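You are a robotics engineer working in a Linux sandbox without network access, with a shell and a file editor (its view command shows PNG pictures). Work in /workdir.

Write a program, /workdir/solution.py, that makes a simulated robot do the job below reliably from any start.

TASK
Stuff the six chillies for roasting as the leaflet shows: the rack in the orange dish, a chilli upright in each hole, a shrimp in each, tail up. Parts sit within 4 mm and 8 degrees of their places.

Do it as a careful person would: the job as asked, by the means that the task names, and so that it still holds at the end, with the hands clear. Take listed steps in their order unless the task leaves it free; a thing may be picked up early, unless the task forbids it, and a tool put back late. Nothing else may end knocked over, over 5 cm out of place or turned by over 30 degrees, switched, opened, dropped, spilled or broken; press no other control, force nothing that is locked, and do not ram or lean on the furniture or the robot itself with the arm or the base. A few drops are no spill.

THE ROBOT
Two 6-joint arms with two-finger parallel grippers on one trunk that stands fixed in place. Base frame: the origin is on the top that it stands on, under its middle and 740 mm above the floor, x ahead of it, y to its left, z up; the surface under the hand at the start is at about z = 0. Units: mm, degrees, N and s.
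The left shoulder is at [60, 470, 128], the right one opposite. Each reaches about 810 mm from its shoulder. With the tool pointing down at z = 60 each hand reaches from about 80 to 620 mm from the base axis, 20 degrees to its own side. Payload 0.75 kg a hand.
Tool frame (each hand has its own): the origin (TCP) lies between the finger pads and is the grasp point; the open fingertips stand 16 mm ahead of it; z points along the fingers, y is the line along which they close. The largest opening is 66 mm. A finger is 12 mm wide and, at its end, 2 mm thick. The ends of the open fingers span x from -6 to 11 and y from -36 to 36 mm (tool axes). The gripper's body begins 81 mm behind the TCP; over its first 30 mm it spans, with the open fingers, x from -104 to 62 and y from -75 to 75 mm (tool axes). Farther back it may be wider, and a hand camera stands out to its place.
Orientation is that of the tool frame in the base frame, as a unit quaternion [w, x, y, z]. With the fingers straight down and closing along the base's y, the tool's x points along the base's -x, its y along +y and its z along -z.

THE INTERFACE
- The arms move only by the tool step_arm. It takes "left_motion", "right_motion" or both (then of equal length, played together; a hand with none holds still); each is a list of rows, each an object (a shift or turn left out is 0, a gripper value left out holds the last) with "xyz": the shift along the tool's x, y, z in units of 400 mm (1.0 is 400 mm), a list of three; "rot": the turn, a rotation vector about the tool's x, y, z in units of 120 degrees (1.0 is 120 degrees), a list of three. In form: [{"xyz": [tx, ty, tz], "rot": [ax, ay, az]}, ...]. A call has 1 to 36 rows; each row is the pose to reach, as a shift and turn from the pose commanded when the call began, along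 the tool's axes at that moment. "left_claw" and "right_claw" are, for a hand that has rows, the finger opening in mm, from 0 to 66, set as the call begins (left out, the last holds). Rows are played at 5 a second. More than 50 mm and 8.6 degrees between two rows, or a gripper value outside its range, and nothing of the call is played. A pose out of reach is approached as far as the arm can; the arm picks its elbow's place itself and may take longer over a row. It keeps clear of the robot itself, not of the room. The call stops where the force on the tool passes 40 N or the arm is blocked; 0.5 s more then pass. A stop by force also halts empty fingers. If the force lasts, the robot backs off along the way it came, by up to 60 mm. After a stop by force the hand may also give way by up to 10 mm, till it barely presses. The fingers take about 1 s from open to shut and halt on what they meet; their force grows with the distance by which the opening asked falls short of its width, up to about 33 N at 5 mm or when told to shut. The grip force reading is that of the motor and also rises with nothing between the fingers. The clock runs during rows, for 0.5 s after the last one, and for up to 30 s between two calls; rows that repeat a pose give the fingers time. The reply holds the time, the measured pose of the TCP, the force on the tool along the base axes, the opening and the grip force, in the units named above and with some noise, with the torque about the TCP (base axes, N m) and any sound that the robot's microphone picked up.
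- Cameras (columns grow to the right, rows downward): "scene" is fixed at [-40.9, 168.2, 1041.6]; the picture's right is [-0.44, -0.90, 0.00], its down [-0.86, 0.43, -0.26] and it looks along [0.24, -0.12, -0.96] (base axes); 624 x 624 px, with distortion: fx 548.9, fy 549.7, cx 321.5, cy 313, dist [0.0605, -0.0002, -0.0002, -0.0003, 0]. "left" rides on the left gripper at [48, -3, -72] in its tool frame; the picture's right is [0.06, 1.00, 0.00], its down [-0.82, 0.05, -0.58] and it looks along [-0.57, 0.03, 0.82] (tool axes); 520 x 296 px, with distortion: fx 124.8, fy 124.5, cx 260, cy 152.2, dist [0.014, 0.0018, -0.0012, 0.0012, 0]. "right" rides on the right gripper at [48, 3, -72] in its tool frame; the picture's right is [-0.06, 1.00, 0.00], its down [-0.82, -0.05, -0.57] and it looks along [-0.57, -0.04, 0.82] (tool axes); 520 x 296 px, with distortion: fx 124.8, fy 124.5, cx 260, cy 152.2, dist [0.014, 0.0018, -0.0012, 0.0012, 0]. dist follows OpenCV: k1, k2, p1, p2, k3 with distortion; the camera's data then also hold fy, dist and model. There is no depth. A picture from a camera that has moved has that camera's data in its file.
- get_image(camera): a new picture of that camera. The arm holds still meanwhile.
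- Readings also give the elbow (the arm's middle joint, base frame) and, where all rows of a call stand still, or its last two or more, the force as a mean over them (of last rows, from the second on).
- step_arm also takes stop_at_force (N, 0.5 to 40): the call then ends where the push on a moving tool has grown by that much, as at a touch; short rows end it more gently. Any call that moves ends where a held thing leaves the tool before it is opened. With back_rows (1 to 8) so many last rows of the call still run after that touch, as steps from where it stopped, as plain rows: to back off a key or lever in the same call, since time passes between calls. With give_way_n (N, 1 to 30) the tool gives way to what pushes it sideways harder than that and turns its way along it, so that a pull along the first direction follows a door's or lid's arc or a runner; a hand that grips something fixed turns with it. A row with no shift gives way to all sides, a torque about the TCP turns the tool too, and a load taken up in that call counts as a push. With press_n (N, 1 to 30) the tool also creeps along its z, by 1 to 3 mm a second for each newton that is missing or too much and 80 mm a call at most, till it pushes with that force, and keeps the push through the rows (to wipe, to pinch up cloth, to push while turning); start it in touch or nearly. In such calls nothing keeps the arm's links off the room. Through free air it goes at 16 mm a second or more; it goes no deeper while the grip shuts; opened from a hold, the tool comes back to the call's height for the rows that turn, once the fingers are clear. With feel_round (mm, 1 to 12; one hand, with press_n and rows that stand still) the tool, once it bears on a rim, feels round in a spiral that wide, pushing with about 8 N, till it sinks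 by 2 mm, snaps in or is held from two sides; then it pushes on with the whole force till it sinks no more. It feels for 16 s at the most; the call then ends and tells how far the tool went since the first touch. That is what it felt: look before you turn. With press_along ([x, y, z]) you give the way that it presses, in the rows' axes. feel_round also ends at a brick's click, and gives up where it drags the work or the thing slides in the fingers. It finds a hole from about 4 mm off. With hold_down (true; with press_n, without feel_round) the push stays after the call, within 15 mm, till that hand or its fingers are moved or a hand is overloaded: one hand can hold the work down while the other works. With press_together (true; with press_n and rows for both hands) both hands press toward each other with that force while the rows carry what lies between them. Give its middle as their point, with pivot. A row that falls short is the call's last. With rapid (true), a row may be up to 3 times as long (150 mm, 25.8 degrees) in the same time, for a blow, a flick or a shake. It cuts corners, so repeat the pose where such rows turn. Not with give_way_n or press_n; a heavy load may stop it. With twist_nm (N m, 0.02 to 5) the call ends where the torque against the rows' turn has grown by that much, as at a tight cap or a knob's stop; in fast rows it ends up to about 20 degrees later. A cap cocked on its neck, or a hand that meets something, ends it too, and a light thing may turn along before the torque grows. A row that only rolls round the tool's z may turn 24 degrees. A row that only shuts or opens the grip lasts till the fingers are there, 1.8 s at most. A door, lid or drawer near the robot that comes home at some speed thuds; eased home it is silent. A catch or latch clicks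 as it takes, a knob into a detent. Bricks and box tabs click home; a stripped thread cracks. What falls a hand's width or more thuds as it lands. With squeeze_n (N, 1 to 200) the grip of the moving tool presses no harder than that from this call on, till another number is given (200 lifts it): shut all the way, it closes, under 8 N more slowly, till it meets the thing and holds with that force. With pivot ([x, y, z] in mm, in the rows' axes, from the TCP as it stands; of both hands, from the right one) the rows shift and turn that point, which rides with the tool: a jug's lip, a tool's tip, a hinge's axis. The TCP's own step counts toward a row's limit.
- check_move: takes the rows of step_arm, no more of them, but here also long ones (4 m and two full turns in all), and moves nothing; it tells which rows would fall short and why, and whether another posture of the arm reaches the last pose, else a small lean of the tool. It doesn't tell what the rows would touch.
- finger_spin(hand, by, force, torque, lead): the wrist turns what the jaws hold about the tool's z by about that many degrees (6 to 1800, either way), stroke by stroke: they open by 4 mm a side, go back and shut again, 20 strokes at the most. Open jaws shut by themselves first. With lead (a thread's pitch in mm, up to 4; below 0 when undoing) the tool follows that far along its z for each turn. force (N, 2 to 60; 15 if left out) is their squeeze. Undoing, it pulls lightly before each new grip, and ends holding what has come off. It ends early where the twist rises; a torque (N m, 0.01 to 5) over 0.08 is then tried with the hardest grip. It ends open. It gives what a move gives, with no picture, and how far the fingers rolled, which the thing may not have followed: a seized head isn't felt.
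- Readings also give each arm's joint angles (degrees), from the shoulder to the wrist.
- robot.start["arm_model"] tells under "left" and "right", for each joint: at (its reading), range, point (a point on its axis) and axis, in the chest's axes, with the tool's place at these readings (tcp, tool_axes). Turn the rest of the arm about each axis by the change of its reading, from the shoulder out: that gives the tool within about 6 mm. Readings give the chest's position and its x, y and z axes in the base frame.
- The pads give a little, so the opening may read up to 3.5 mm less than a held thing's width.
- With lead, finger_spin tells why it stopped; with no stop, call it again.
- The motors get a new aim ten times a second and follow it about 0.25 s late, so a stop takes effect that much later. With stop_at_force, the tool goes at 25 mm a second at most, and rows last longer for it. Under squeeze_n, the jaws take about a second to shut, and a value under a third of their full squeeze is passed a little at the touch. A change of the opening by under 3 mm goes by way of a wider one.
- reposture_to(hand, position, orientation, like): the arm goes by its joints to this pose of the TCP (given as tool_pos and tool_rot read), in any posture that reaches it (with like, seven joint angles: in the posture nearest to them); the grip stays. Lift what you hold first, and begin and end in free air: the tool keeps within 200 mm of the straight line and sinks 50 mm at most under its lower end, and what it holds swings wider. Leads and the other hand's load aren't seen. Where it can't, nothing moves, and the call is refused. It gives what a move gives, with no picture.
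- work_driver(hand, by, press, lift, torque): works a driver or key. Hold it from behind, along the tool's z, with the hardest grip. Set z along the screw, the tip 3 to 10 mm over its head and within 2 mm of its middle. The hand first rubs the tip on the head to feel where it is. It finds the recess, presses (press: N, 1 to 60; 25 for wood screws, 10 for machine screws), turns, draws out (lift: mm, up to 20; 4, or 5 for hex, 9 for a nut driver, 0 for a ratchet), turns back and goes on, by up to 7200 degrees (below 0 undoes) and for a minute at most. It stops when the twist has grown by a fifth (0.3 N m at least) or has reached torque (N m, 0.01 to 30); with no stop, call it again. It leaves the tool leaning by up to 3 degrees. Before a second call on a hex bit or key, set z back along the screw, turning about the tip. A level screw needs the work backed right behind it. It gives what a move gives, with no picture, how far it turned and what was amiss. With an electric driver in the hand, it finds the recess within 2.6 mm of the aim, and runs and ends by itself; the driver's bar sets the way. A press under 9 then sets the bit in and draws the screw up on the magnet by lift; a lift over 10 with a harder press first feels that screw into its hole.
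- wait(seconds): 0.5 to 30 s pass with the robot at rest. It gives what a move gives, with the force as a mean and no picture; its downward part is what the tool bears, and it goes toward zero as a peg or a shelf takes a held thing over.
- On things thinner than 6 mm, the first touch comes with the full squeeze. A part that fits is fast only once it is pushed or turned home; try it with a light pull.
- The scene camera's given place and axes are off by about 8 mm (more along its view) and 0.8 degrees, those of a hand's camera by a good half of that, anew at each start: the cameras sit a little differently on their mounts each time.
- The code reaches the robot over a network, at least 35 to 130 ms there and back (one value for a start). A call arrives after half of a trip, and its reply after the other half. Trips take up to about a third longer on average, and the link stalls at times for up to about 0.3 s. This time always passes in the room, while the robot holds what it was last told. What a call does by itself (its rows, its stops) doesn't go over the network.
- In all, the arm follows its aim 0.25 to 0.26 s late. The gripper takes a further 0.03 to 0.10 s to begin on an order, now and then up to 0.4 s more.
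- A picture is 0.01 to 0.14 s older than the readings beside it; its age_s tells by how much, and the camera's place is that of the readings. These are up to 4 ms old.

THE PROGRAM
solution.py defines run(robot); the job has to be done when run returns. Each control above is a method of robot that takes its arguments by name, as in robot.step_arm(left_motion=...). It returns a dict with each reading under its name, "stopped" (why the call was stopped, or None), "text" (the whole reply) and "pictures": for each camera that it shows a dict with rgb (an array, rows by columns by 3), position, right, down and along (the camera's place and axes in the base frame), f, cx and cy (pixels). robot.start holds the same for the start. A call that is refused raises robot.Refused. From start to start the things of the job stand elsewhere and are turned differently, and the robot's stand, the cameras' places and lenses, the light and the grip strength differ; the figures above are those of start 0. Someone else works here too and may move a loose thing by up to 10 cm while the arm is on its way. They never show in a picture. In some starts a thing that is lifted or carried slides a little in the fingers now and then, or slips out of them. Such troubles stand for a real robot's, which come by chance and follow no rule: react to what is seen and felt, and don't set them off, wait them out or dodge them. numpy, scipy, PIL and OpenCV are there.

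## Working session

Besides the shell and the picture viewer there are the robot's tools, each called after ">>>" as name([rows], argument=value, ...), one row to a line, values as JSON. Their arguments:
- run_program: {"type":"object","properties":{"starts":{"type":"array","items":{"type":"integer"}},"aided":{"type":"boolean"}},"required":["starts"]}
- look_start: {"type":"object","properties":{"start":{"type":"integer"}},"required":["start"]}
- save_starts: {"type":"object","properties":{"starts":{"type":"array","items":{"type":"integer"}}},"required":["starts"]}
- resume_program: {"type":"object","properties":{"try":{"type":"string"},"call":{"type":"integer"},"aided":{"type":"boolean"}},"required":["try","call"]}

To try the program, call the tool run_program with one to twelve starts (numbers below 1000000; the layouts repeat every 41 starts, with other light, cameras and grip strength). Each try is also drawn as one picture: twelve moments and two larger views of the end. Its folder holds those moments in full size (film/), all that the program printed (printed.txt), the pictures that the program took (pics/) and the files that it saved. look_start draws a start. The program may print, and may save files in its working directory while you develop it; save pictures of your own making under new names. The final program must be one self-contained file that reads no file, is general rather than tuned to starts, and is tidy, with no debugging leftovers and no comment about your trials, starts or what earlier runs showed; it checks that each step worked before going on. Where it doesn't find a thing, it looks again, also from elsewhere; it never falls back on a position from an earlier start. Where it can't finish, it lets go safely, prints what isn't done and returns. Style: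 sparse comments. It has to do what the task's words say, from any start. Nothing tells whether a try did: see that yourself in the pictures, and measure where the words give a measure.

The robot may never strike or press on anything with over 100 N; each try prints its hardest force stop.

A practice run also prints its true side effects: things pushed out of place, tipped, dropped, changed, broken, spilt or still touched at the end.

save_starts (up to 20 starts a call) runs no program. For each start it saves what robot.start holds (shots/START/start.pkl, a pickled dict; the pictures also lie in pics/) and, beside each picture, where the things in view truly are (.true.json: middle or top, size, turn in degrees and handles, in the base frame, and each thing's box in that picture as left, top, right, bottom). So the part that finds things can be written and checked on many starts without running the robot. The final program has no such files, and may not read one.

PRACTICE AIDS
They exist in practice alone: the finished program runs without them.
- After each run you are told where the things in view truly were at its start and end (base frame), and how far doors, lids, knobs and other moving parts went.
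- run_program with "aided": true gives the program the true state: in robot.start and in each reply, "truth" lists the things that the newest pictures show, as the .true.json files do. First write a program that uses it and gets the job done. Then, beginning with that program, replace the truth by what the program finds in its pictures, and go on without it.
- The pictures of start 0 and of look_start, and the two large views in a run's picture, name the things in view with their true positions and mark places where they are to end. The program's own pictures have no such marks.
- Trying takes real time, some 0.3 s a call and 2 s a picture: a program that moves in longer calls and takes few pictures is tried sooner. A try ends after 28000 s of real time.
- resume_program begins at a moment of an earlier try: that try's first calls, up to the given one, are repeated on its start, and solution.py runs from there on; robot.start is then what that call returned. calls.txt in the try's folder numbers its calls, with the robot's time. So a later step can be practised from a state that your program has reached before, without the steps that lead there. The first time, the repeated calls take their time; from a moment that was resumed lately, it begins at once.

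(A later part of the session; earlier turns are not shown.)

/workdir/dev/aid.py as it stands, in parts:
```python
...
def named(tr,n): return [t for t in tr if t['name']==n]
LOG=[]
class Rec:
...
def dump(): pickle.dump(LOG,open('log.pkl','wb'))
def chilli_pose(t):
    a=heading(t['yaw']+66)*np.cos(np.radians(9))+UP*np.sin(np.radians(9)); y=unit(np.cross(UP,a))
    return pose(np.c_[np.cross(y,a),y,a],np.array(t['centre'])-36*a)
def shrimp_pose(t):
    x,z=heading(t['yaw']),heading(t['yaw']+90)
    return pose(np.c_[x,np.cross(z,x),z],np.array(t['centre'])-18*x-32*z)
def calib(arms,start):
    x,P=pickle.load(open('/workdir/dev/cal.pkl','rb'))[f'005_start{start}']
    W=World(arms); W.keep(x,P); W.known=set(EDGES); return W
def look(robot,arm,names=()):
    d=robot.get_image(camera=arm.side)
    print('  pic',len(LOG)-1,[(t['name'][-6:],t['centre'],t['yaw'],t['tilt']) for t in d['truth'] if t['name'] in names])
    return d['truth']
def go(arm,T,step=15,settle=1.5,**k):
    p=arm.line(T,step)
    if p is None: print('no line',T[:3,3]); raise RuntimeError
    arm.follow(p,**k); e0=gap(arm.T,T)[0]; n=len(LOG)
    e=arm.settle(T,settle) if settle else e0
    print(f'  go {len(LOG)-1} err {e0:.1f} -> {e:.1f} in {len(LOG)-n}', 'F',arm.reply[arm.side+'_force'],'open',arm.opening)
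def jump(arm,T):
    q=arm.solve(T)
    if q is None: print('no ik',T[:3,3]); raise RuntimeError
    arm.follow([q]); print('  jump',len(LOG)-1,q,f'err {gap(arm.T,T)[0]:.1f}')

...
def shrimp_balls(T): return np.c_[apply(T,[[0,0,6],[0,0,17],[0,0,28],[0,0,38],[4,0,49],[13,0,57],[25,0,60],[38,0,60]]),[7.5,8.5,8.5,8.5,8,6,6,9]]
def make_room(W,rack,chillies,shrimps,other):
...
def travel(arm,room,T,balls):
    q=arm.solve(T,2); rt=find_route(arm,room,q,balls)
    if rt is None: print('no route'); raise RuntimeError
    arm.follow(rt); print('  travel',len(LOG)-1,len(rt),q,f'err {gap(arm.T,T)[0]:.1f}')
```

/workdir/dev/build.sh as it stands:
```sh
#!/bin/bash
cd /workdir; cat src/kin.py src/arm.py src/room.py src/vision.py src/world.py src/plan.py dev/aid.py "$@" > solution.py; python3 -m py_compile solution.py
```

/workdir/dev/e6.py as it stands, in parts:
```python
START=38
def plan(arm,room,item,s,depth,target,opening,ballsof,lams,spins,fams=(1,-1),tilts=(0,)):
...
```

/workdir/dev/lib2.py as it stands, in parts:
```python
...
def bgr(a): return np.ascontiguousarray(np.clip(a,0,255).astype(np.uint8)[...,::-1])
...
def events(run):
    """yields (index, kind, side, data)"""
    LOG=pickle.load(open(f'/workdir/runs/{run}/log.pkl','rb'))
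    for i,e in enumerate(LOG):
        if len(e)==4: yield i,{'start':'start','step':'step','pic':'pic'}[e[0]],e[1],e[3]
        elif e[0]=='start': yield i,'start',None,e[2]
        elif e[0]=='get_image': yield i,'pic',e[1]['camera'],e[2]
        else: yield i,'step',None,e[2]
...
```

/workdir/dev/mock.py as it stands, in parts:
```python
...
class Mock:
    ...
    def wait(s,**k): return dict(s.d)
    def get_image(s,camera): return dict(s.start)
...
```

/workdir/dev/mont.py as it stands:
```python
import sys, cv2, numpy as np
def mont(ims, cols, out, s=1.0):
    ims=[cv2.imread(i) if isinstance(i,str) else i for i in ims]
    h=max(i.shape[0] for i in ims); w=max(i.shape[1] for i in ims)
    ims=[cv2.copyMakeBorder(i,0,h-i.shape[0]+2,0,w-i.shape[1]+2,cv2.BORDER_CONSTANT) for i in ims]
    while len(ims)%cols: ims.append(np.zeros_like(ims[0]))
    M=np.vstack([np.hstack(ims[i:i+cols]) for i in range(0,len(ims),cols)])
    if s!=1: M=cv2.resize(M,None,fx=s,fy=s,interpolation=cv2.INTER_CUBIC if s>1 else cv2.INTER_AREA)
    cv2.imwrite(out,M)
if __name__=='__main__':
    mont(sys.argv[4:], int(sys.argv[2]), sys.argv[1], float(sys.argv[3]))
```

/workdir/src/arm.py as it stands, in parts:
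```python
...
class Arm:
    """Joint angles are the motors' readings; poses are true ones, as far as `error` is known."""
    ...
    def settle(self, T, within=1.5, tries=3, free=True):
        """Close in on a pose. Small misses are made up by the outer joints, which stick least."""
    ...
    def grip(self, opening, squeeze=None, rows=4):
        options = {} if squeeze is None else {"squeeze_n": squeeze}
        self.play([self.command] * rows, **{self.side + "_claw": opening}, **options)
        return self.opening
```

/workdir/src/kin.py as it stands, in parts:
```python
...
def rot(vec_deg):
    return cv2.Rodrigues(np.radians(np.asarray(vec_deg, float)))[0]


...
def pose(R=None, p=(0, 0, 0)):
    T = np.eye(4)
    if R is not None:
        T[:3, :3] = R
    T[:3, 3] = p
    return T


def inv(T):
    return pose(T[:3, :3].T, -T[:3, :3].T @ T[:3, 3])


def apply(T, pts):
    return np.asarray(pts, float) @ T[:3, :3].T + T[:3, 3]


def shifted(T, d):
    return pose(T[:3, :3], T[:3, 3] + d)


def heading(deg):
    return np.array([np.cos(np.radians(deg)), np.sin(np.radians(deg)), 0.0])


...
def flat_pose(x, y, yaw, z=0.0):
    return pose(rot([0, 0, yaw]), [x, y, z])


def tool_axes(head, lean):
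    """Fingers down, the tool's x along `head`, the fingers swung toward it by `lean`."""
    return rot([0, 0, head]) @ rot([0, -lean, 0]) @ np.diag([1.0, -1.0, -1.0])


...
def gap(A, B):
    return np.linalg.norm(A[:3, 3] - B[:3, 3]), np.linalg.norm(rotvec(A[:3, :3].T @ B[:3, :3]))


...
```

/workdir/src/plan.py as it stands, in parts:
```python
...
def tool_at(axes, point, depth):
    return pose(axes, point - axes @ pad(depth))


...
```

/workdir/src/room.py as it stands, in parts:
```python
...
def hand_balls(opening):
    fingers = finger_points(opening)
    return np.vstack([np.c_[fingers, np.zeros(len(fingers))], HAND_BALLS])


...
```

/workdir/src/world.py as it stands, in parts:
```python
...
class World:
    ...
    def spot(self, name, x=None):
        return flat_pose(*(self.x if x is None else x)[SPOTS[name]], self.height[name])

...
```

```bash
cd /workdir; cat src/plan.py dev/aid.py dev/e5.py dev/e6.py dev/lib2.py dev/mock.py dev/brief.py
```

```text
# ---------------------------------------------------------------- planning

def pad(depth):
    """The middle of the finger pads, this far from their tips, in the tool's frame."""
    return np.array([4.4 - 0.085 * depth, 0, 16 - depth])


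def tool_at(axes, point, depth):
    return pose(axes, point - axes @ pad(depth))


def clearance(arm, room, q, balls):
    return room.clearance(arm_balls(arm, q, balls))


def route_clearance(arm, room, route, balls):
    spheres = []
    for a, b in zip(route, route[1:]):
        n = int(np.ceil(np.abs(b - a) @ [9, 9, 8, 4, 4, 2] / 25))
        spheres += [arm_balls(arm, a + (b - a) * (i + 0.5) / n, balls) for i in range(n)]
    return room.clearance(np.vstack(spheres)) if spheres else np.inf


def find_route(arm, room, goal, balls):
    """Joint angles to pass on the way to `goal`; None if no way is clear."""
    start = arm.q
    need = min(15.0, clearance(arm, room, start, balls) - 2, clearance(arm, room, goal, balls) - 2)

    def raised(q, by):
        higher = arm.solve(shifted(arm.tool(q), by * UP), 2.0)
        return q if higher is None else higher

    routes = [[start, goal]]
    for by in (30, 70, 120):
        a, b = raised(start, by), raised(goal, by)
        routes += [[start, raised((start + goal) / 2, by), goal], [start, a, b, goal], [start, a, raised((a + b) / 2, by), b, goal]]
    rng = np.random.default_rng(0)
    for _ in range(40):
        a, b = raised(start, rng.uniform(0, 90)), raised(goal, rng.uniform(0, 90))
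        via = (a + b) / 2 + rng.normal([0, -15, 0, 0, 10, 0], [15, 12, 15, 20, 15, 20])
        routes.append([start, a, np.clip(via, [-170, -95, 25, -170, 20, -170], [170, 60, 150, 170, 120, 170]), b, goal])
    for route in routes:
        if route_clearance(arm, room, route, balls) >= need:
            return route[1:]
    return None


def strain(q):
    """Zero in easy postures, growing toward a straight wrist, a straight elbow and the joints' ends."""
    near = [35 - q[4], q[4] - 108, 45 - q[2], abs(q[3]) - 120, abs(q[5]) - 150]
    return float((np.maximum(near, 0) ** 2).sum() / 60)

import pickle, time
np.set_printoptions(precision=1, suppress=True, linewidth=200)
def tpose(t): return flat_pose(t['centre'][0],t['centre'][1],t['yaw'])
def named(tr,n): return [t for t in tr if t['name']==n]
LOG=[]
class Rec:
    def __init__(s,r): s.r=r; s.start=r.start; LOG.append(('start',None,r.start))
    def __getattr__(s,n):
        def f(**k):
            d=getattr(s.r,n)(**k); LOG.append((n,k,d))
            if d.get('stopped'): print('STOPPED',len(LOG)-1,d['stopped'])
            return d
        return f
def dump(): pickle.dump(LOG,open('log.pkl','wb'))
def chilli_pose(t):
    a=heading(t['yaw']+66)*np.cos(np.radians(9))+UP*np.sin(np.radians(9)); y=unit(np.cross(UP,a))
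    return pose(np.c_[np.cross(y,a),y,a],np.array(t['centre'])-36*a)
def shrimp_pose(t):
    x,z=heading(t['yaw']),heading(t['yaw']+90)
    return pose(np.c_[x,np.cross(z,x),z],np.array(t['centre'])-18*x-32*z)
def calib(arms,start):
    x,P=pickle.load(open('/workdir/dev/cal.pkl','rb'))[f'005_start{start}']
    W=World(arms); W.keep(x,P); W.known=set(EDGES); return W
def look(robot,arm,names=()):
    d=robot.get_image(camera=arm.side)
    print('  pic',len(LOG)-1,[(t['name'][-6:],t['centre'],t['yaw'],t['tilt']) for t in d['truth'] if t['name'] in names])
    return d['truth']
def go(arm,T,step=15,settle=1.5,**k):
    p=arm.line(T,step)
    if p is None: print('no line',T[:3,3]); raise RuntimeError
    arm.follow(p,**k); e0=gap(arm.T,T)[0]; n=len(LOG)
    e=arm.settle(T,settle) if settle else e0
    print(f'  go {len(LOG)-1} err {e0:.1f} -> {e:.1f} in {len(LOG)-n}', 'F',arm.reply[arm.side+'_force'],'open',arm.opening)
def jump(arm,T):
    q=arm.solve(T)
    if q is None: print('no ik',T[:3,3]); raise RuntimeError
    arm.follow([q]); print('  jump',len(LOG)-1,q,f'err {gap(arm.T,T)[0]:.1f}')

def chilli_balls(T): return np.c_[apply(T,[[0,0,z] for z in(6,18,32,46,58)]),[6,10,13,15.5,19]]
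def shrimp_balls(T): return np.c_[apply(T,[[0,0,6],[0,0,17],[0,0,28],[0,0,38],[4,0,49],[13,0,57],[25,0,60],[38,0,60]]),[7.5,8.5,8.5,8.5,8,6,6,9]]
def make_room(W,rack,chillies,shrimps,other):
    r=Room()
    for n in('chilli board','shrimp board'): r.box(W.spot(n),[-137 if n[0]=='s' else -125,-120,0],[137 if n[0]=='s' else 125,120,8])
    r.box(W.spot('dish'),[-114,-67,0],[114,67,26.5]); r.box(rack,[-93,-58,0],[93,58,42])
    for s in(-1,1): r.box(rack,[s*93-2,-22,0],[s*93+2,22,70])
    for T in chillies: r.rod(apply(T,[0,0,6]),apply(T,[0,0,60]),6,19)
    for T in shrimps: r.rod(apply(T,[0,0,6]),apply(T,[1,0,43]),8.5); r.rod(apply(T,[1,0,43]),apply(T,[18,0,60]),8,6); r.rod(apply(T,[18,0,60]),apply(T,[38,0,60]),6,9)
    r.box(pose(rot([0,20,0]),[480,0,0]),[0,-350,-50],[200,350,285]); r.rod([0,0,0],[0,0,1100],55)
    for y in(470,-470): r.box(pose(None,[60,y,0]),[-105,-105,0],[105,105,75])
    return r
def travel(arm,room,T,balls):
    q=arm.solve(T,2); rt=find_route(arm,room,q,balls)
    if rt is None: print('no route'); raise RuntimeError
    arm.follow(rt); print('  travel',len(LOG)-1,len(rt),q,f'err {gap(arm.T,T)[0]:.1f}')
START=38
def plan(arm,room,item,s,depth,target,opening,ballsof,lams,spins,fams=(1,-1),tilts=(0,)):
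    out=[]
    tip=bearing(-item[:3,2])
    for fam in fams:
        for lam in lams:
            T=tool_at(tool_axes(tip if fam>0 else tip+180,fam*lam),apply(item,[0,0,s]),depth); q=arm.solve(T)
            if q is None: continue
            c1=clearance(arm,room,q,hand_balls(opening)[144:]); c0=clearance(arm,room,q,hand_balls(opening)[:144])
            if c1<4 or c0<1: continue
            G=inv(T)@item
            for psi in spins:
              for tl in tilts:
                P=target@pose(rot([0,0,psi]))@pose(rot([tl,0,0]))@inv(G); q2=arm.solve(P)
                if q2 is None or arm.solve(shifted(P,[0,0,60])) is None: continue
                c2=clearance(arm,room,q2,hand_balls(opening-8)[144:]); c3=clearance(arm,room,q2,hand_balls(opening-8)[:144])
                out.append((min(c1,14)+min(c2,14)+2*min(c3,4)-strain(q)-strain(q2)-abs(q2-q).max()/40-abs(tl)/2,fam,lam,psi,tl,np.array([c0,c1,c2,c3]),T,P,G))
    out.sort(key=lambda o:-o[0]); print('  plan',len(out),[o[:6] for o in out[:1]]); return out[0]
def run(robot):
    robot=Rec(robot); L,R=Arm(robot,'left'),Arm(robot,'right'); W=calib((L,R),START)
    try:
        tr=robot.start['truth']; dish=W.spot('dish'); rack=W.spot('rack')
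        chs=[chilli_pose(t) for t in named(tr,'hollow chilli')]; shs=[shrimp_pose(t) for t in named(tr,'whole shrimp')]
        room=make_room(W,rack,chs,shs,R)
        travel(R,room,pose(tool_axes(180,0),[300,-470,220]),hand_balls(66))
        def over(T,z,lean=0):
            return tool_at(tool_axes(bearing(T[:3,0])+180,lean),T[:3,3]+[0,0,z],12)
        travel(L,room,over(rack,100,-10),hand_balls(66)); L.grip(48)
        rack=tpose(named(look(robot,L,['chilli rack']),'chilli rack')[0])
        go(L,over(rack,62,-10)); go(L,over(rack,42,-10),8)
        print('grip',L.grip(0,rows=7),L.reply['left_finger_force']); look(robot,L,['chilli rack'])
        go(L,over(rack,90,-10),10,0)
        go(L,over(dish,90,-10),30); go(L,over(dish,76,-10)); look(robot,L,['chilli rack','roasting dish'])
        go(L,over(dish,55,-10),6); look(robot,L,['chilli rack','roasting dish'])
        go(L,over(dish,43,-10),4,0,free=False); look(robot,L,['chilli rack','roasting dish'])
        L.grip(42); go(L,over(dish,130,-10),15,0); t=named(look(robot,L,['chilli rack','roasting dish']),'chilli rack')[0]
        rack=shifted(tpose(t),[0,0,t['centre'][2]-35])
        holes=sorted(apply(rack,HOLES),key=lambda h:-(apply(inv(rack),h)[1]*np.sign(rack[0,1])*10+ -h[1]*.01))
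        chs.sort(key=lambda T:T[1,3]); up=[]
        for k in range(6):
            item=chs.pop(0); room=make_room(W,rack,chs+up,shs,R); seat=pose(None,holes[k]-[0,0,42])
            sc,fam,lam,psi,tl,c,T,P,G=plan(L,room,item,60,7,seat,52,chilli_balls,(25,30,35,40),range(0,360,10),(1,) if k%2==0 else (-1,))
            L.grip(52,rows=1); travel(L,make_room(W,rack,chs+up+[item],shs,R),shifted(T,[0,0,45]),hand_balls(52)); L.settle(shifted(T,[0,0,45])); look(robot,L)
            go(L,T,10); look(robot,L); print('grip',L.grip(0,[200,200,15,15,8,8][k],rows=7),L.reply['left_finger_force']); look(robot,L)
            go(L,shifted(T,[0,0,50]),15,0); print('  want',apply(L.T@G,[0,0,36])); look(robot,L,['hollow chilli'])
            balls=np.vstack([hand_balls(30),chilli_balls(G)])
            travel(L,room,shifted(P,[0,0,55]),balls); L.settle(shifted(P,[0,0,55])); print('  want',apply(L.T@G,[0,0,36])); look(robot,L,['hollow chilli'])
            go(L,shifted(P,[0,0,4]),10); look(robot,L,['hollow chilli'])
            L.grip(42,200); look(robot,L,['hollow chilli']); go(L,shifted(P,[0,0,50]),15,0); look(robot,L,['hollow chilli']); up.append(seat)
        travel(L,make_room(W,rack,up,shs,R),pose(tool_axes(180,0),[300,470,220]),hand_balls(42))
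        robot.get_image(camera='scene')
    finally:
        dump()
START=38
def plan(arm,room,item,s,depth,target,opening,ballsof,lams,spins,fams=(1,-1),tilts=(0,)):
    out=[]
    tip=bearing(-item[:3,2])
    for fam in fams:
        for lam in lams:
            T=tool_at(tool_axes(tip if fam>0 else tip+180,fam*lam),apply(item,[0,0,s]),depth); q=arm.solve(T)
            if q is None: continue
            c1=clearance(arm,room,q,hand_balls(opening)[144:]); c0=clearance(arm,room,q,hand_balls(opening)[:144])
            if c1<4 or c0<1: continue
            G=inv(T)@item
            for psi in spins:
              for tl in tilts:
                P=target@pose(rot([0,0,psi]))@pose(rot([tl,0,0]))@inv(G); q2=arm.solve(P)
                if q2 is None or arm.solve(shifted(P,[0,0,60])) is None: continue
                c2=clearance(arm,room,q2,hand_balls(opening-8)[144:]); c3=clearance(arm,room,q2,hand_balls(opening-8)[:144])
                out.append((min(c1,14)+min(c2,14)+2*min(c3,4)-strain(q)-strain(q2)-abs(q2-q).max()/40-abs(tl)/2,fam,lam,psi,tl,np.array([c0,c1,c2,c3]),T,P,G))
    out.sort(key=lambda o:-o[0]); print('  plan',len(out),[o[:6] for o in out[:1]]); return out[0]
def run(robot):
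    robot=Rec(robot); L,R=Arm(robot,'left'),Arm(robot,'right'); W=calib((L,R),START)
    try:
        tr=pickle.load(open('/workdir/runs/008_start38/log.pkl','rb'))[0][2]['truth']; dish=W.spot('dish'); rack=flat_pose(200,119,-118,4)
        chs=[chilli_pose(t) for t in named(tr,'hollow chilli') if t['centre'][1]>400 or t['centre'][0]<250]; shs=[shrimp_pose(t) for t in named(tr,'whole shrimp')]
        up=[pose(None,[200,54,4]),pose(None,[227,105,4])]
        travel(L,make_room(W,rack,up+chs,shs,R),pose(tool_axes(180,0),[250,400,220]),hand_balls(42))
        shs.sort(key=lambda T:-T[1,3])
        for k in range(2):
            item=shs.pop(0); room=make_room(W,rack,chs+up,shs,L); seat=pose(None,up[k][:3,3]+[0,0,50])
            out=bearing(rack[:3,1])
            sc,fam,lam,psi,tl,c,T,P,G=plan(R,room,item,35,4,seat,36,shrimp_balls,(30,35,40,45),range(0,360,10),(1,) if k%2==0 else (-1,),(0,))
            print('outward',out)
            R.grip(36,rows=1); travel(R,make_room(W,rack,chs+up,shs+[item],L),shifted(T,[0,0,40]),hand_balls(36)); R.settle(shifted(T,[0,0,40])); look(robot,R)
            go(R,T,10); look(robot,R); print('grip',R.grip(0,[200,12][k],rows=7),R.reply['right_finger_force']); look(robot,R)
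            go(R,shifted(T,[0,0,50]),15,0); print('  want',apply(R.T@G,[18,0,32])); look(robot,R,['whole shrimp'])
            balls=np.vstack([hand_balls(16),shrimp_balls(G)])
            travel(R,room,shifted(P,[0,0,40]),balls); R.settle(shifted(P,[0,0,40])); print('  want',apply(R.T@G,[18,0,32])); look(robot,R,['whole shrimp'])
            go(R,P,10); look(robot,R,['whole shrimp'])
            R.grip(30,200); look(robot,R,['whole shrimp']); go(R,shifted(P,[0,0,50]),15,0); look(robot,R,['whole shrimp'])
            robot.wait(seconds=3); look(robot,R,['whole shrimp'])
        robot.get_image(camera='scene')
    finally:
        dump()
import pickle, sys, glob, json, os, time
sys.path.insert(0,'/workdir/dev')
from mont import mont
for f in os.environ.get('PARTS','kin arm room vision world').split(): exec(open(f'/workdir/src/{f}.py').read())
np.set_printoptions(precision=2, suppress=True, linewidth=200)
TN={'dish':'roasting dish','rack':'chilli rack','chilli board':'chilli board','shrimp board':'shrimp board'}
def bgr(a): return np.ascontiguousarray(np.clip(a,0,255).astype(np.uint8)[...,::-1])
def tpose(t): return flat_pose(t['centre'][0],t['centre'][1],t['yaw'])
def named(tr,n): return [t for t in tr if t['name']==n]
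class Fake:
    def __init__(s,start): s.start=start
def events(run):
    """yields (index, kind, side, data)"""
    LOG=pickle.load(open(f'/workdir/runs/{run}/log.pkl','rb'))
    for i,e in enumerate(LOG):
        if len(e)==4: yield i,{'start':'start','step':'step','pic':'pic'}[e[0]],e[1],e[3]
        elif e[0]=='start': yield i,'start',None,e[2]
        elif e[0]=='get_image': yield i,'pic',e[1]['camera'],e[2]
        else: yield i,'step',None,e[2]
def big(view,s=2): return cv2.resize(bgr(view.rgb),None,fx=s,fy=s,interpolation=cv2.INTER_CUBIC)
def dots(im,px,s=2,col=(255,0,0),r=1):
    for p in px: cv2.circle(im,tuple(np.clip((p+0.5)*s-0.5,-999,9999).round().astype(int)),r,col,-1)
    return im
def rectify(view,T,z,hx,hy,res):
    xs=np.arange(-hx,hx,res); ys=np.arange(hy,-hy,-res)
    P=np.stack([*np.meshgrid(xs,ys),np.full((len(ys),len(xs)),z)],-1)
    return bgr(cv2.remap(view.rgb,view.pixels(apply(T,P)).astype(np.float32),None,cv2.INTER_CUBIC))
"""kinematic stand-in to catch coding slips before a real try"""
import pickle,sys,copy
exec(open('/workdir/solution.py').read())
class Mock:
    def __init__(s,run):
        L=pickle.load(open(f'/workdir/runs/{run}/log.pkl','rb')); s.start=L[0][-1]; s.d=copy.deepcopy(s.start); s.d['stopped']=None
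        s.T={k:pose(Rotation.from_quat(np.roll(s.d[k+'_tool_rot'],-1)).as_matrix(),s.d[k+'_tool_pos']) for k in('left','right')}
    def step_arm(s,**k):
        for side in('left','right'):
            if side+'_motion' in k:
                r=k[side+'_motion'][-1]; s.T[side]=T=s.T[side]@pose(rot(np.array(r['rot'])*120),np.array(r['xyz'])*400)
                s.d[side+'_tool_pos']=T[:3,3]; s.d[side+'_tool_rot']=np.roll(Rotation.from_matrix(T[:3,:3]).as_quat(),1); q=Chain(side).solve(T); s.d[side+'_joint angles']=np.insert(q,2,0)
                if side+'_claw' in k: s.d[side+'_opening']=k[side+'_claw']
        return dict(s.d)
    def wait(s,**k): return dict(s.d)
    def get_image(s,camera): return dict(s.start)
dump=lambda:0
run(Mock(sys.argv[1]))
import sys,re,ast
seen=set()
for l in open(f'/workdir/runs/{sys.argv[1]}/printed.txt'):
    m=re.match(r'  pic (\d+) (\[.*\])',l)
    if m:
        out=[]
        for t in ast.literal_eval(m[2]):
            k=(t[0],tuple(t[1]),t[2],t[3])
            if k not in seen and not(t[0]=='chilli' and t[1][2]==21) and not(t[0]=='shrimp' and t[1][2]==16): out.append(f'{t[0]} {[int(x) for x in t[1]]} yaw {t[2]:.0f} tilt {t[3]}')
            seen.add(k)
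        if out: print('  pic',m[1],*out)
    else: print(l.rstrip()[:170])
```

View /workdir/start0/pics/000_scene.png

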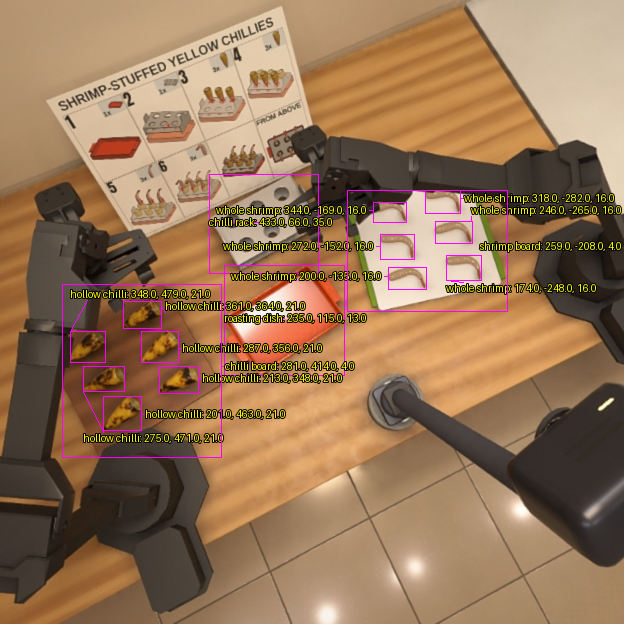

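View /workdir/v/a.png

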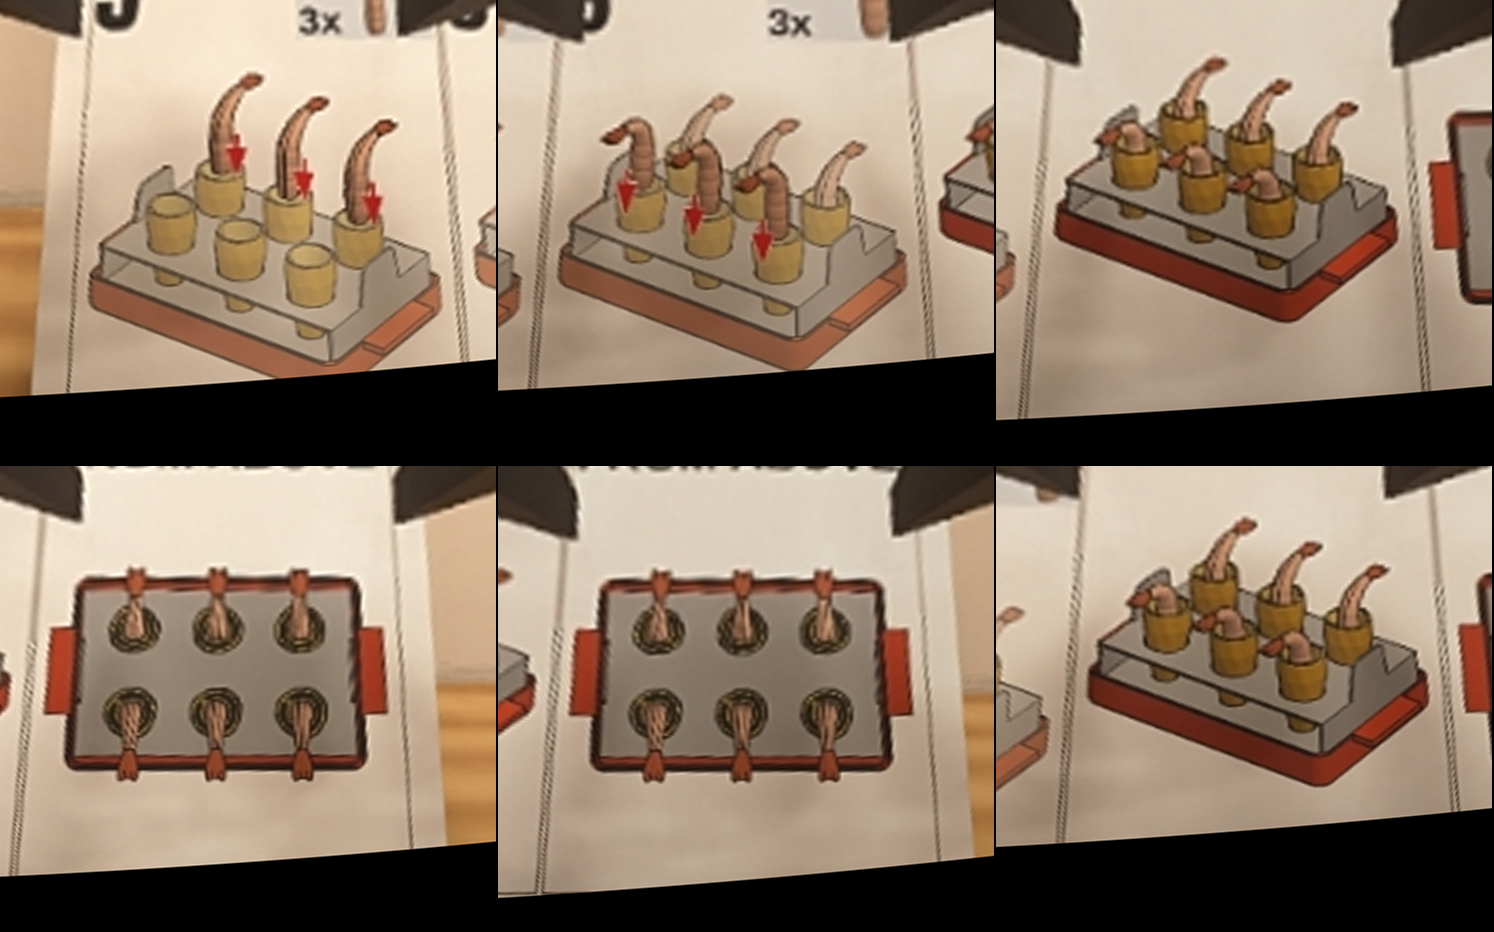

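```bash
cd /workdir; python3 - <<'E'
s=open('dev/e6.py').read()
head=s[:s.index('def run(robot):')]
body='''
def upright_pose(t,sign=1):
    R=rot([0,0,t['yaw']])@rot([0,sign*t['tilt'],0])
    return pose(R,np.array(t['centre'])-R@[18,0,32])
def standing(robot,arm,at):
    d=robot.get_image(camera=arm.side)
    t=min(named(d['truth'],'whole shrimp'),key=lambda t:np.linalg.norm(np.array(t['centre'])-at-[0,0,70]))
    c=min(named(d['truth'],'hollow chilli'),key=lambda t:np.linalg.norm(np.array(t['centre'])-at-[0,0,36]))
    rel=rot([0,0,-t['yaw']])@(np.array(t['centre'])-c['centre'])
    print('   S',len(LOG)-1,'rel',rel,'yaw',t['yaw'],'tilt',t['tilt'],t['foot_top_z'],'| ch',c['centre'],c['tilt'])
    return t,c
def run(robot):
    robot=Rec(robot); L,R=Arm(robot,'left'),Arm(robot,'right'); W=calib((L,R),START)
    try:
        tr=pickle.load(open('/workdir/runs/008_start38/log.pkl','rb'))[0][2]['truth']; dish=W.spot('dish'); rack=flat_pose(200,119,-118,4)
        chs=[chilli_pose(t) for t in named(tr,'hollow chilli') if t['centre'][1]>400 or t['centre'][0]<250]; shs=[shrimp_pose(t) for t in named(tr,'whole shrimp')]
        up=[pose(None,[200,54,4]),pose(None,[227,105,4])]
        travel(L,make_room(W,rack,up+chs,shs,R),pose(tool_axes(180,0),[250,400,220]),hand_balls(42))
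        shs.sort(key=lambda T:-T[1,3])
        item=shs.pop(0); room=make_room(W,rack,chs+up,shs,L); at=up[0][:3,3]; seat=pose(None,at+[0,0,44])
        sc,fam,lam,psi,tl,c,T,P,G=plan(R,room,item,39,3,seat,36,shrimp_balls,(30,35,40),range(0,360,10),(-1,),(0,))
        R.grip(36,rows=1); travel(R,make_room(W,rack,chs+up,shs+[item],L),shifted(T,[0,0,40]),hand_balls(36)); R.settle(shifted(T,[0,0,40])); look(robot,R)
        go(R,T,10); look(robot,R); print('grip',R.grip(0,12,rows=7),R.reply['right_finger_force']); look(robot,R)
        go(R,shifted(T,[0,0,50]),15,0); look(robot,R)
        balls=np.vstack([hand_balls(16),shrimp_balls(G)])
        travel(R,room,shifted(P,[0,0,40]),balls); R.settle(shifted(P,[0,0,40])); standing(robot,R,at)
        go(R,P,10); standing(robot,R,at)
        R.grip(28,200); standing(robot,R,at)
        back=shifted(P,-P[:3,2]*35); go(R,back,15,0); go(R,shifted(back,[0,0,40]),15,0); t,c=standing(robot,R,at)
        for lean,off,dz in[(0,0,0),(-4,0,0),(0,2,0),(0,0,-2),(-8,0,0),(0,4,0),(0,0,-4)]:
            print('TRY',lean,off,dz)
            S=upright_pose(t); T=tool_at(tool_axes(t['yaw']+180,0),apply(S,[5,0,50]),6)
            if R.T[2,3]>140 or gap(R.T,T)[1]>20: jump(R,shifted(T,[0,0,60]))
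            R.grip(32,rows=1); go(R,shifted(T,[0,0,25])); go(R,T,8); print('grip',R.grip(0,15,rows=7))
            t,c=standing(robot,R,at); G=inv(R.T)@upright_pose(t)
            want=pose(rot([0,0,t['yaw']])@rot([0,lean,0]),np.r_[c['centre'][:2],41.5+dz]+heading(t['yaw'])*off)
            go(R,shifted(want@inv(G),[0,0,5]),5,1); standing(robot,R,at)
            go(R,want@inv(G),2,1); standing(robot,R,at)
            R.grip(30,200); standing(robot,R,at); go(R,shifted(R.T,[0,0,30]),10,0); robot.wait(seconds=2); t,c=standing(robot,R,at)
    finally:
        dump()
'''
open('dev/e8.py','w').write(head+body)
E
dev/build.sh dev/e8.py
```

```text
(no output)
```

>>> resume_program(try="runs/008_start38", call=93, aided=true)

```text
start 38: the program crashed; ended at 200 s after 61 calls; force stops 0; side effects: none; picture: runs/011_start38/film.png
truly, at the start (base frame, mm): roasting dish middle [202.0, 121.0, 13.0], turned -118.0 degrees; chilli rack middle [393.0, 110.0, 35.0], turned -91.0 degrees; hollow chilli middle [233.0, 482.0, 21.0], turned -149.0 degrees; whole shrimp middle [134.0, -180.0, 16.0], turned -154.0 degrees; hollow chilli middle [231.0, 366.0, 21.0], turned -163.0 degrees; whole shrimp middle [170.0, -291.0, 16.0], turned -168.0 degrees; hollow chilli middle [307.0, 481.0, 21.0], turned -166.0 degrees; whole shrimp middle [205.0, -158.0, 16.0], turned -171.0 degrees; hollow chilli middle [305.0, 365.0, 21.0], turned -152.0 degrees; whole shrimp middle [240.0, -268.0, 16.0], turned -157.0 degrees; hollow chilli middle [381.0, 479.0, 21.0], turned -150.0 degrees; whole shrimp middle [275.0, -135.0, 16.0], turned -155.0 degrees; hollow chilli middle [379.0, 363.0, 21.0], turned -161.0 degrees; whole shrimp middle [311.0, -245.0,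 16.0], turned -166.0 degrees; chilli board middle [306.0, 423.0, 4.0], turned -91.0 degrees; shrimp board middle [223.0, -213.0, 4.0], turned -72.0 degrees
truly, at the end (base frame, mm): roasting dish middle [202.0, 121.0, 13.0], turned -118.0 degrees; chilli rack middle [201.0, 118.0, 39.0], turned -118.0 degrees; hollow chilli middle [233.0, 482.0, 21.0], turned -149.0 degrees; whole shrimp middle [134.0, -180.0, 16.0], turned -154.0 degrees; hollow chilli middle [231.0, 366.0, 21.0], turned -163.0 degrees; whole shrimp middle [170.0, -291.0, 16.0], turned -168.0 degrees; hollow chilli middle [307.0, 481.0, 21.0], turned -166.0 degrees; whole shrimp middle [205.0, -158.0, 16.0], turned -171.0 degrees; hollow chilli middle [227.0, 106.0, 40.0], turned -137.0 degrees; whole shrimp middle [240.0, -268.0, 16.0], turned -157.0 degrees; hollow chilli middle [381.0, 479.0, 21.0], turned -150.0 degrees; whole shrimp middle [218.0, 37.0, 65.0], turned -36.0 degrees; hollow chilli middle [200.0, 54.0, 40.0], turned -162.0 degrees; whole shrimp middle [311.0, -245.0, 16.0], turned -166.0 degrees; chilli board middle [306.0, 423.0, 4.0], turned -91.0 degrees; shrimp board middle [223.0, -213.0, 4.0], turned -72.0 degrees
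3, -0.9, 0.7] open 15.7
   S 19 rel [17.5 -2.9 40. ] yaw -38.0 tilt 9 [45.0, 116.0] | ch [200.0, 54.0, 40.0] 6
   S 21 rel [20.2  1.1 31. ] yaw -36.0 tilt 5 [38.0, 104.0] | ch [199.0, 54.0, 40.0] 5
  go 22 err 4.0 -> 4.0 in 0 F [0.3, 3.2, -0.7] open 28.1
  go 23 err 2.3 -> 2.3 in 0 F [0.2, 0.3, -1.4] open 28.1
   S 24 rel [25.1 -4.  26. ] yaw -36.0 tilt 12 [30.0, 103.0] | ch [200.0, 54.0, 40.0] 6
TRY 0 0 0
  jump 26 [ 75.2  41.5  41.5  -7.1  98.7 109.1] err 1.2
  go 30 err 1.6 -> 1.0 in 2 F [2.6, 5.6, 0.7] open 32.1
  go 33 err 2.0 -> 1.2 in 2 F [-0.5, -4.4, 0.1] open 32.1
grip 13.2
   S 35 rel [24.  -2.4 26. ] yaw -36.0 tilt 11 [30.0, 103.0] | ch [201.0, 54.0, 40.0] 6
  go 39 err 1.2 -> 0.8 in 3 F [0.0, -3.0, -1.1] open 13.2
   S 40 rel [18.6 -0.1 38. ] yaw -36.0 tilt 2 [46.0, 111.0] | ch [200.0, 54.0, 40.0] 6
  go 42 err 1.1 -> 0.5 in 1 F [-0.1, 2.2, -1.1] open 13.2
   S 43 rel [17.8 -0.7 34. ] yaw -36.0 tilt 2 [42.0, 106.0] | ch [200.0, 54.0, 40.0] 6
   S 45 rel [24.6 -3.2 25. ] yaw -36.0 tilt 16 [27.0, 103.0] | ch [200.0, 54.0, 40.0] 6
  go 46 err 0.7 -> 0.7 in 0 F [-0.1, -5.1, -1.6] open 30.1
   S 48 rel [24.6 -3.2 25. ] yaw -36.0 tilt 16 [27.0, 103.0] | ch [200.0, 54.0, 40.0] 6
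TRY -4 0 0
  go 51 err 2.4 -> 0.6 in 1 F [-0.2, 0.8, -1.2] open 32.2
  go 53 err 2.7 -> 1.0 in 1 F [-0.1, -0.2, 0.0] open 32.2
grip 13.5
   S 55 rel [24.7 -2.2 25. ] yaw -35.0 tilt 15 [27.0, 103.0] | ch [200.0, 54.0, 40.0] 6
  go 56 err 0.5 -> 0.5 in 0 F [-0.2, -5.7, -0.4] open 13.4
   S 57 rel [15.  -0.8 39. ] yaw -34.0 tilt 6 [45.0, 113.0] | ch [199.0, 54.0, 40.0] 4
  go 58 err 0.9 -> 0.9 in 0 F [0.1, 2.6, 0.9] open 13.4
   S 59 rel [15.  -0.8 34. ] yaw -34.0 tilt 6 [40.0, 108.0] | ch [199.0, 54.0, 40.0] 4
   S 61 rel [24.6 -3.2 25. ] yaw -36.0 tilt 17 [26.0, 103.0] | ch [200.0, 54.0, 40.0] 6
no line [200.5  50.8 128.3]
Traceback (most recent call last):
  File "solution.py", line 905, in run
    R.grip(30,200); standing(robot,R,at); go(R,shifted(R.T,[0,0,30]),10,0); robot.wait(seconds=2); t,c=standing(robot,R,at)
                                          ~~^^^^^^^^^^^^^^^^^^^^^^^^^^^^^^
  File "solution.py", line 824, in go
    if p is None: print('no line',T[:3,3]); raise RuntimeError
                                            ^^^^^^^^^^^^^^^^^^
RuntimeError
```

```bash
cd /workdir; head -30 runs/011_start38/printed.txt | cut -c1-200; python3 dev/brief.py 008_start38 | grep -E "chilli|want" | tail -30; python3 - <<'E'
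exec(open('dev/lib2.py').read())
ims=[]
for i,k,s,d in events('011_start38'):
    if k=='pic' and i in(9,15,19,24,35,43,45,48,59):
        a=np.asarray(d['pictures'][s]['rgb'])[90:250,160:360]; ims.append(cv2.resize(bgr(a),None,fx=2.5,fy=2.5,interpolation=cv2.INTER_CUBIC))
print(len(ims))
while len(ims)%3: ims.append(ims[0]*0)
cv2.imwrite('v/a.png',np.vstack([np.hstack(ims[i:i+3]) for i in range(0,len(ims),3)]))
E
```

```text
  travel 1 1 [ 19.7 -29.2 118.9   0.2  91.5  19.1] err 7.0
  plan 48 [(np.float64(29.641155109164853), -1, 30, 320, 0, array([ 2.2, 26.8, 21. ,  2.6]))]
  travel 3 1 [ 43.9  13.5 110.4  29.6  54.3 -94.8] err 4.0
  pic 5 []
  go 6 err 1.2 -> 1.2 in 0 F [-0.1, 0.8, 0.6] open 36.0
  pic 7 []
grip 16.0 10.3
  pic 9 []
  go 10 err 1.0 -> 1.0 in 0 F [0.5, -0.6, -1.5] open 16.2
  pic 11 []
  travel 12 1 [ 88.6  17.  108.3 -95.5  32.4 -71.4] err 4.1
   S 14 rel [16.1 -2.4 82. ] yaw -39.0 tilt 11 [85.0, 158.0] | ch [201.0, 54.0, 40.0] 1
  go 18 err 3.4 -> 2.0 in 3 F [-0.3, -0.9, 0.7] open 15.7
   S 19 rel [17.5 -2.9 40. ] yaw -38.0 tilt 9 [45.0, 116.0] | ch [200.0, 54.0, 40.0] 6
   S 21 rel [20.2  1.1 31. ] yaw -36.0 tilt 5 [38.0, 104.0] | ch [199.0, 54.0, 40.0] 5
  go 22 err 4.0 -> 4.0 in 0 F [0.3, 3.2, -0.7] open 28.1
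  go 23 err 2.3 -> 2.3 in 0 F [0.2, 0.3, -1.4] open 28.1
   S 24 rel [25.1 -4.  26. ] yaw -36.0 tilt 12 [30.0, 103.0] | ch [200.0, 54.0, 40.0] 6
TRY 0 0 0
  jump 26 [ 75.2  41.5  41.5  -7.1  98.7 109.1] err 1.2
  go 30 err 1.6 -> 1.0 in 2 F [2.6, 5.6, 0.7] open 32.1
  go 33 err 2.0 -> 1.2 in 2 F [-0.5, -4.4, 0.1] open 32.1
grip 13.2
   S 35 rel [24.  -2.4 26. ] yaw -36.0 tilt 11 [30.0, 103.0] | ch [201.0, 54.0, 40.0] 6
  go 39 err 1.2 -> 0.8 in 3 F [0.0, -3.0, -1.1] open 13.2
   S 40 rel [18.6 -0.1 38. ] yaw -36.0 tilt 2 [46.0, 111.0] | ch [200.0, 54.0, 40.0] 6
  go 42 err 1.1 -> 0.5 in 1 F [-0.1, 2.2, -1.1] open 13.2
   S 43 rel [17.8 -0.7 34. ] yaw -36.0 tilt 2 [42.0, 106.0] | ch [200.0, 54.0, 40.0] 6
   S 45 rel [24.6 -3.2 25. ] yaw -36.0 tilt 16 [27.0, 103.0] | ch [200.0, 54.0, 40.0] 6
  go 46 err 0.7 -> 0.7 in 0 F [-0.1, -5.1, -1.6] open 30.1
  want [379.9 362.4  71.6]
  pic 53 chilli [380, 363, 72] yaw -161 tilt 81
  want [198.1  55.2  94.7]
  pic 55 chilli [199, 55, 92] yaw -169 tilt 1
  pic 60 chilli [200, 54, 42] yaw -169 tilt 1
  pic 62 chilli [200, 54, 40] yaw -169 tilt 0
  want [305.4 364.7  72.6]
  pic 80 chilli [306, 365, 73] yaw -151 tilt 81
  want [225.2 105.2  94.9]
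  pic 85 chilli [226, 106, 94] yaw -138 tilt 1
  pic 90 chilli [227, 106, 44] yaw -138 tilt 1
  pic 92 chilli [227, 105, 40] yaw -138 tilt 0
    sc,fam,lam,psi,tl,c,T,P,G=plan(L,room,item,60,7,seat,52,chilli_balls,(25,30,35,40),range(0,360,10),(1,) if k%2==0 else (-1,))
8
```

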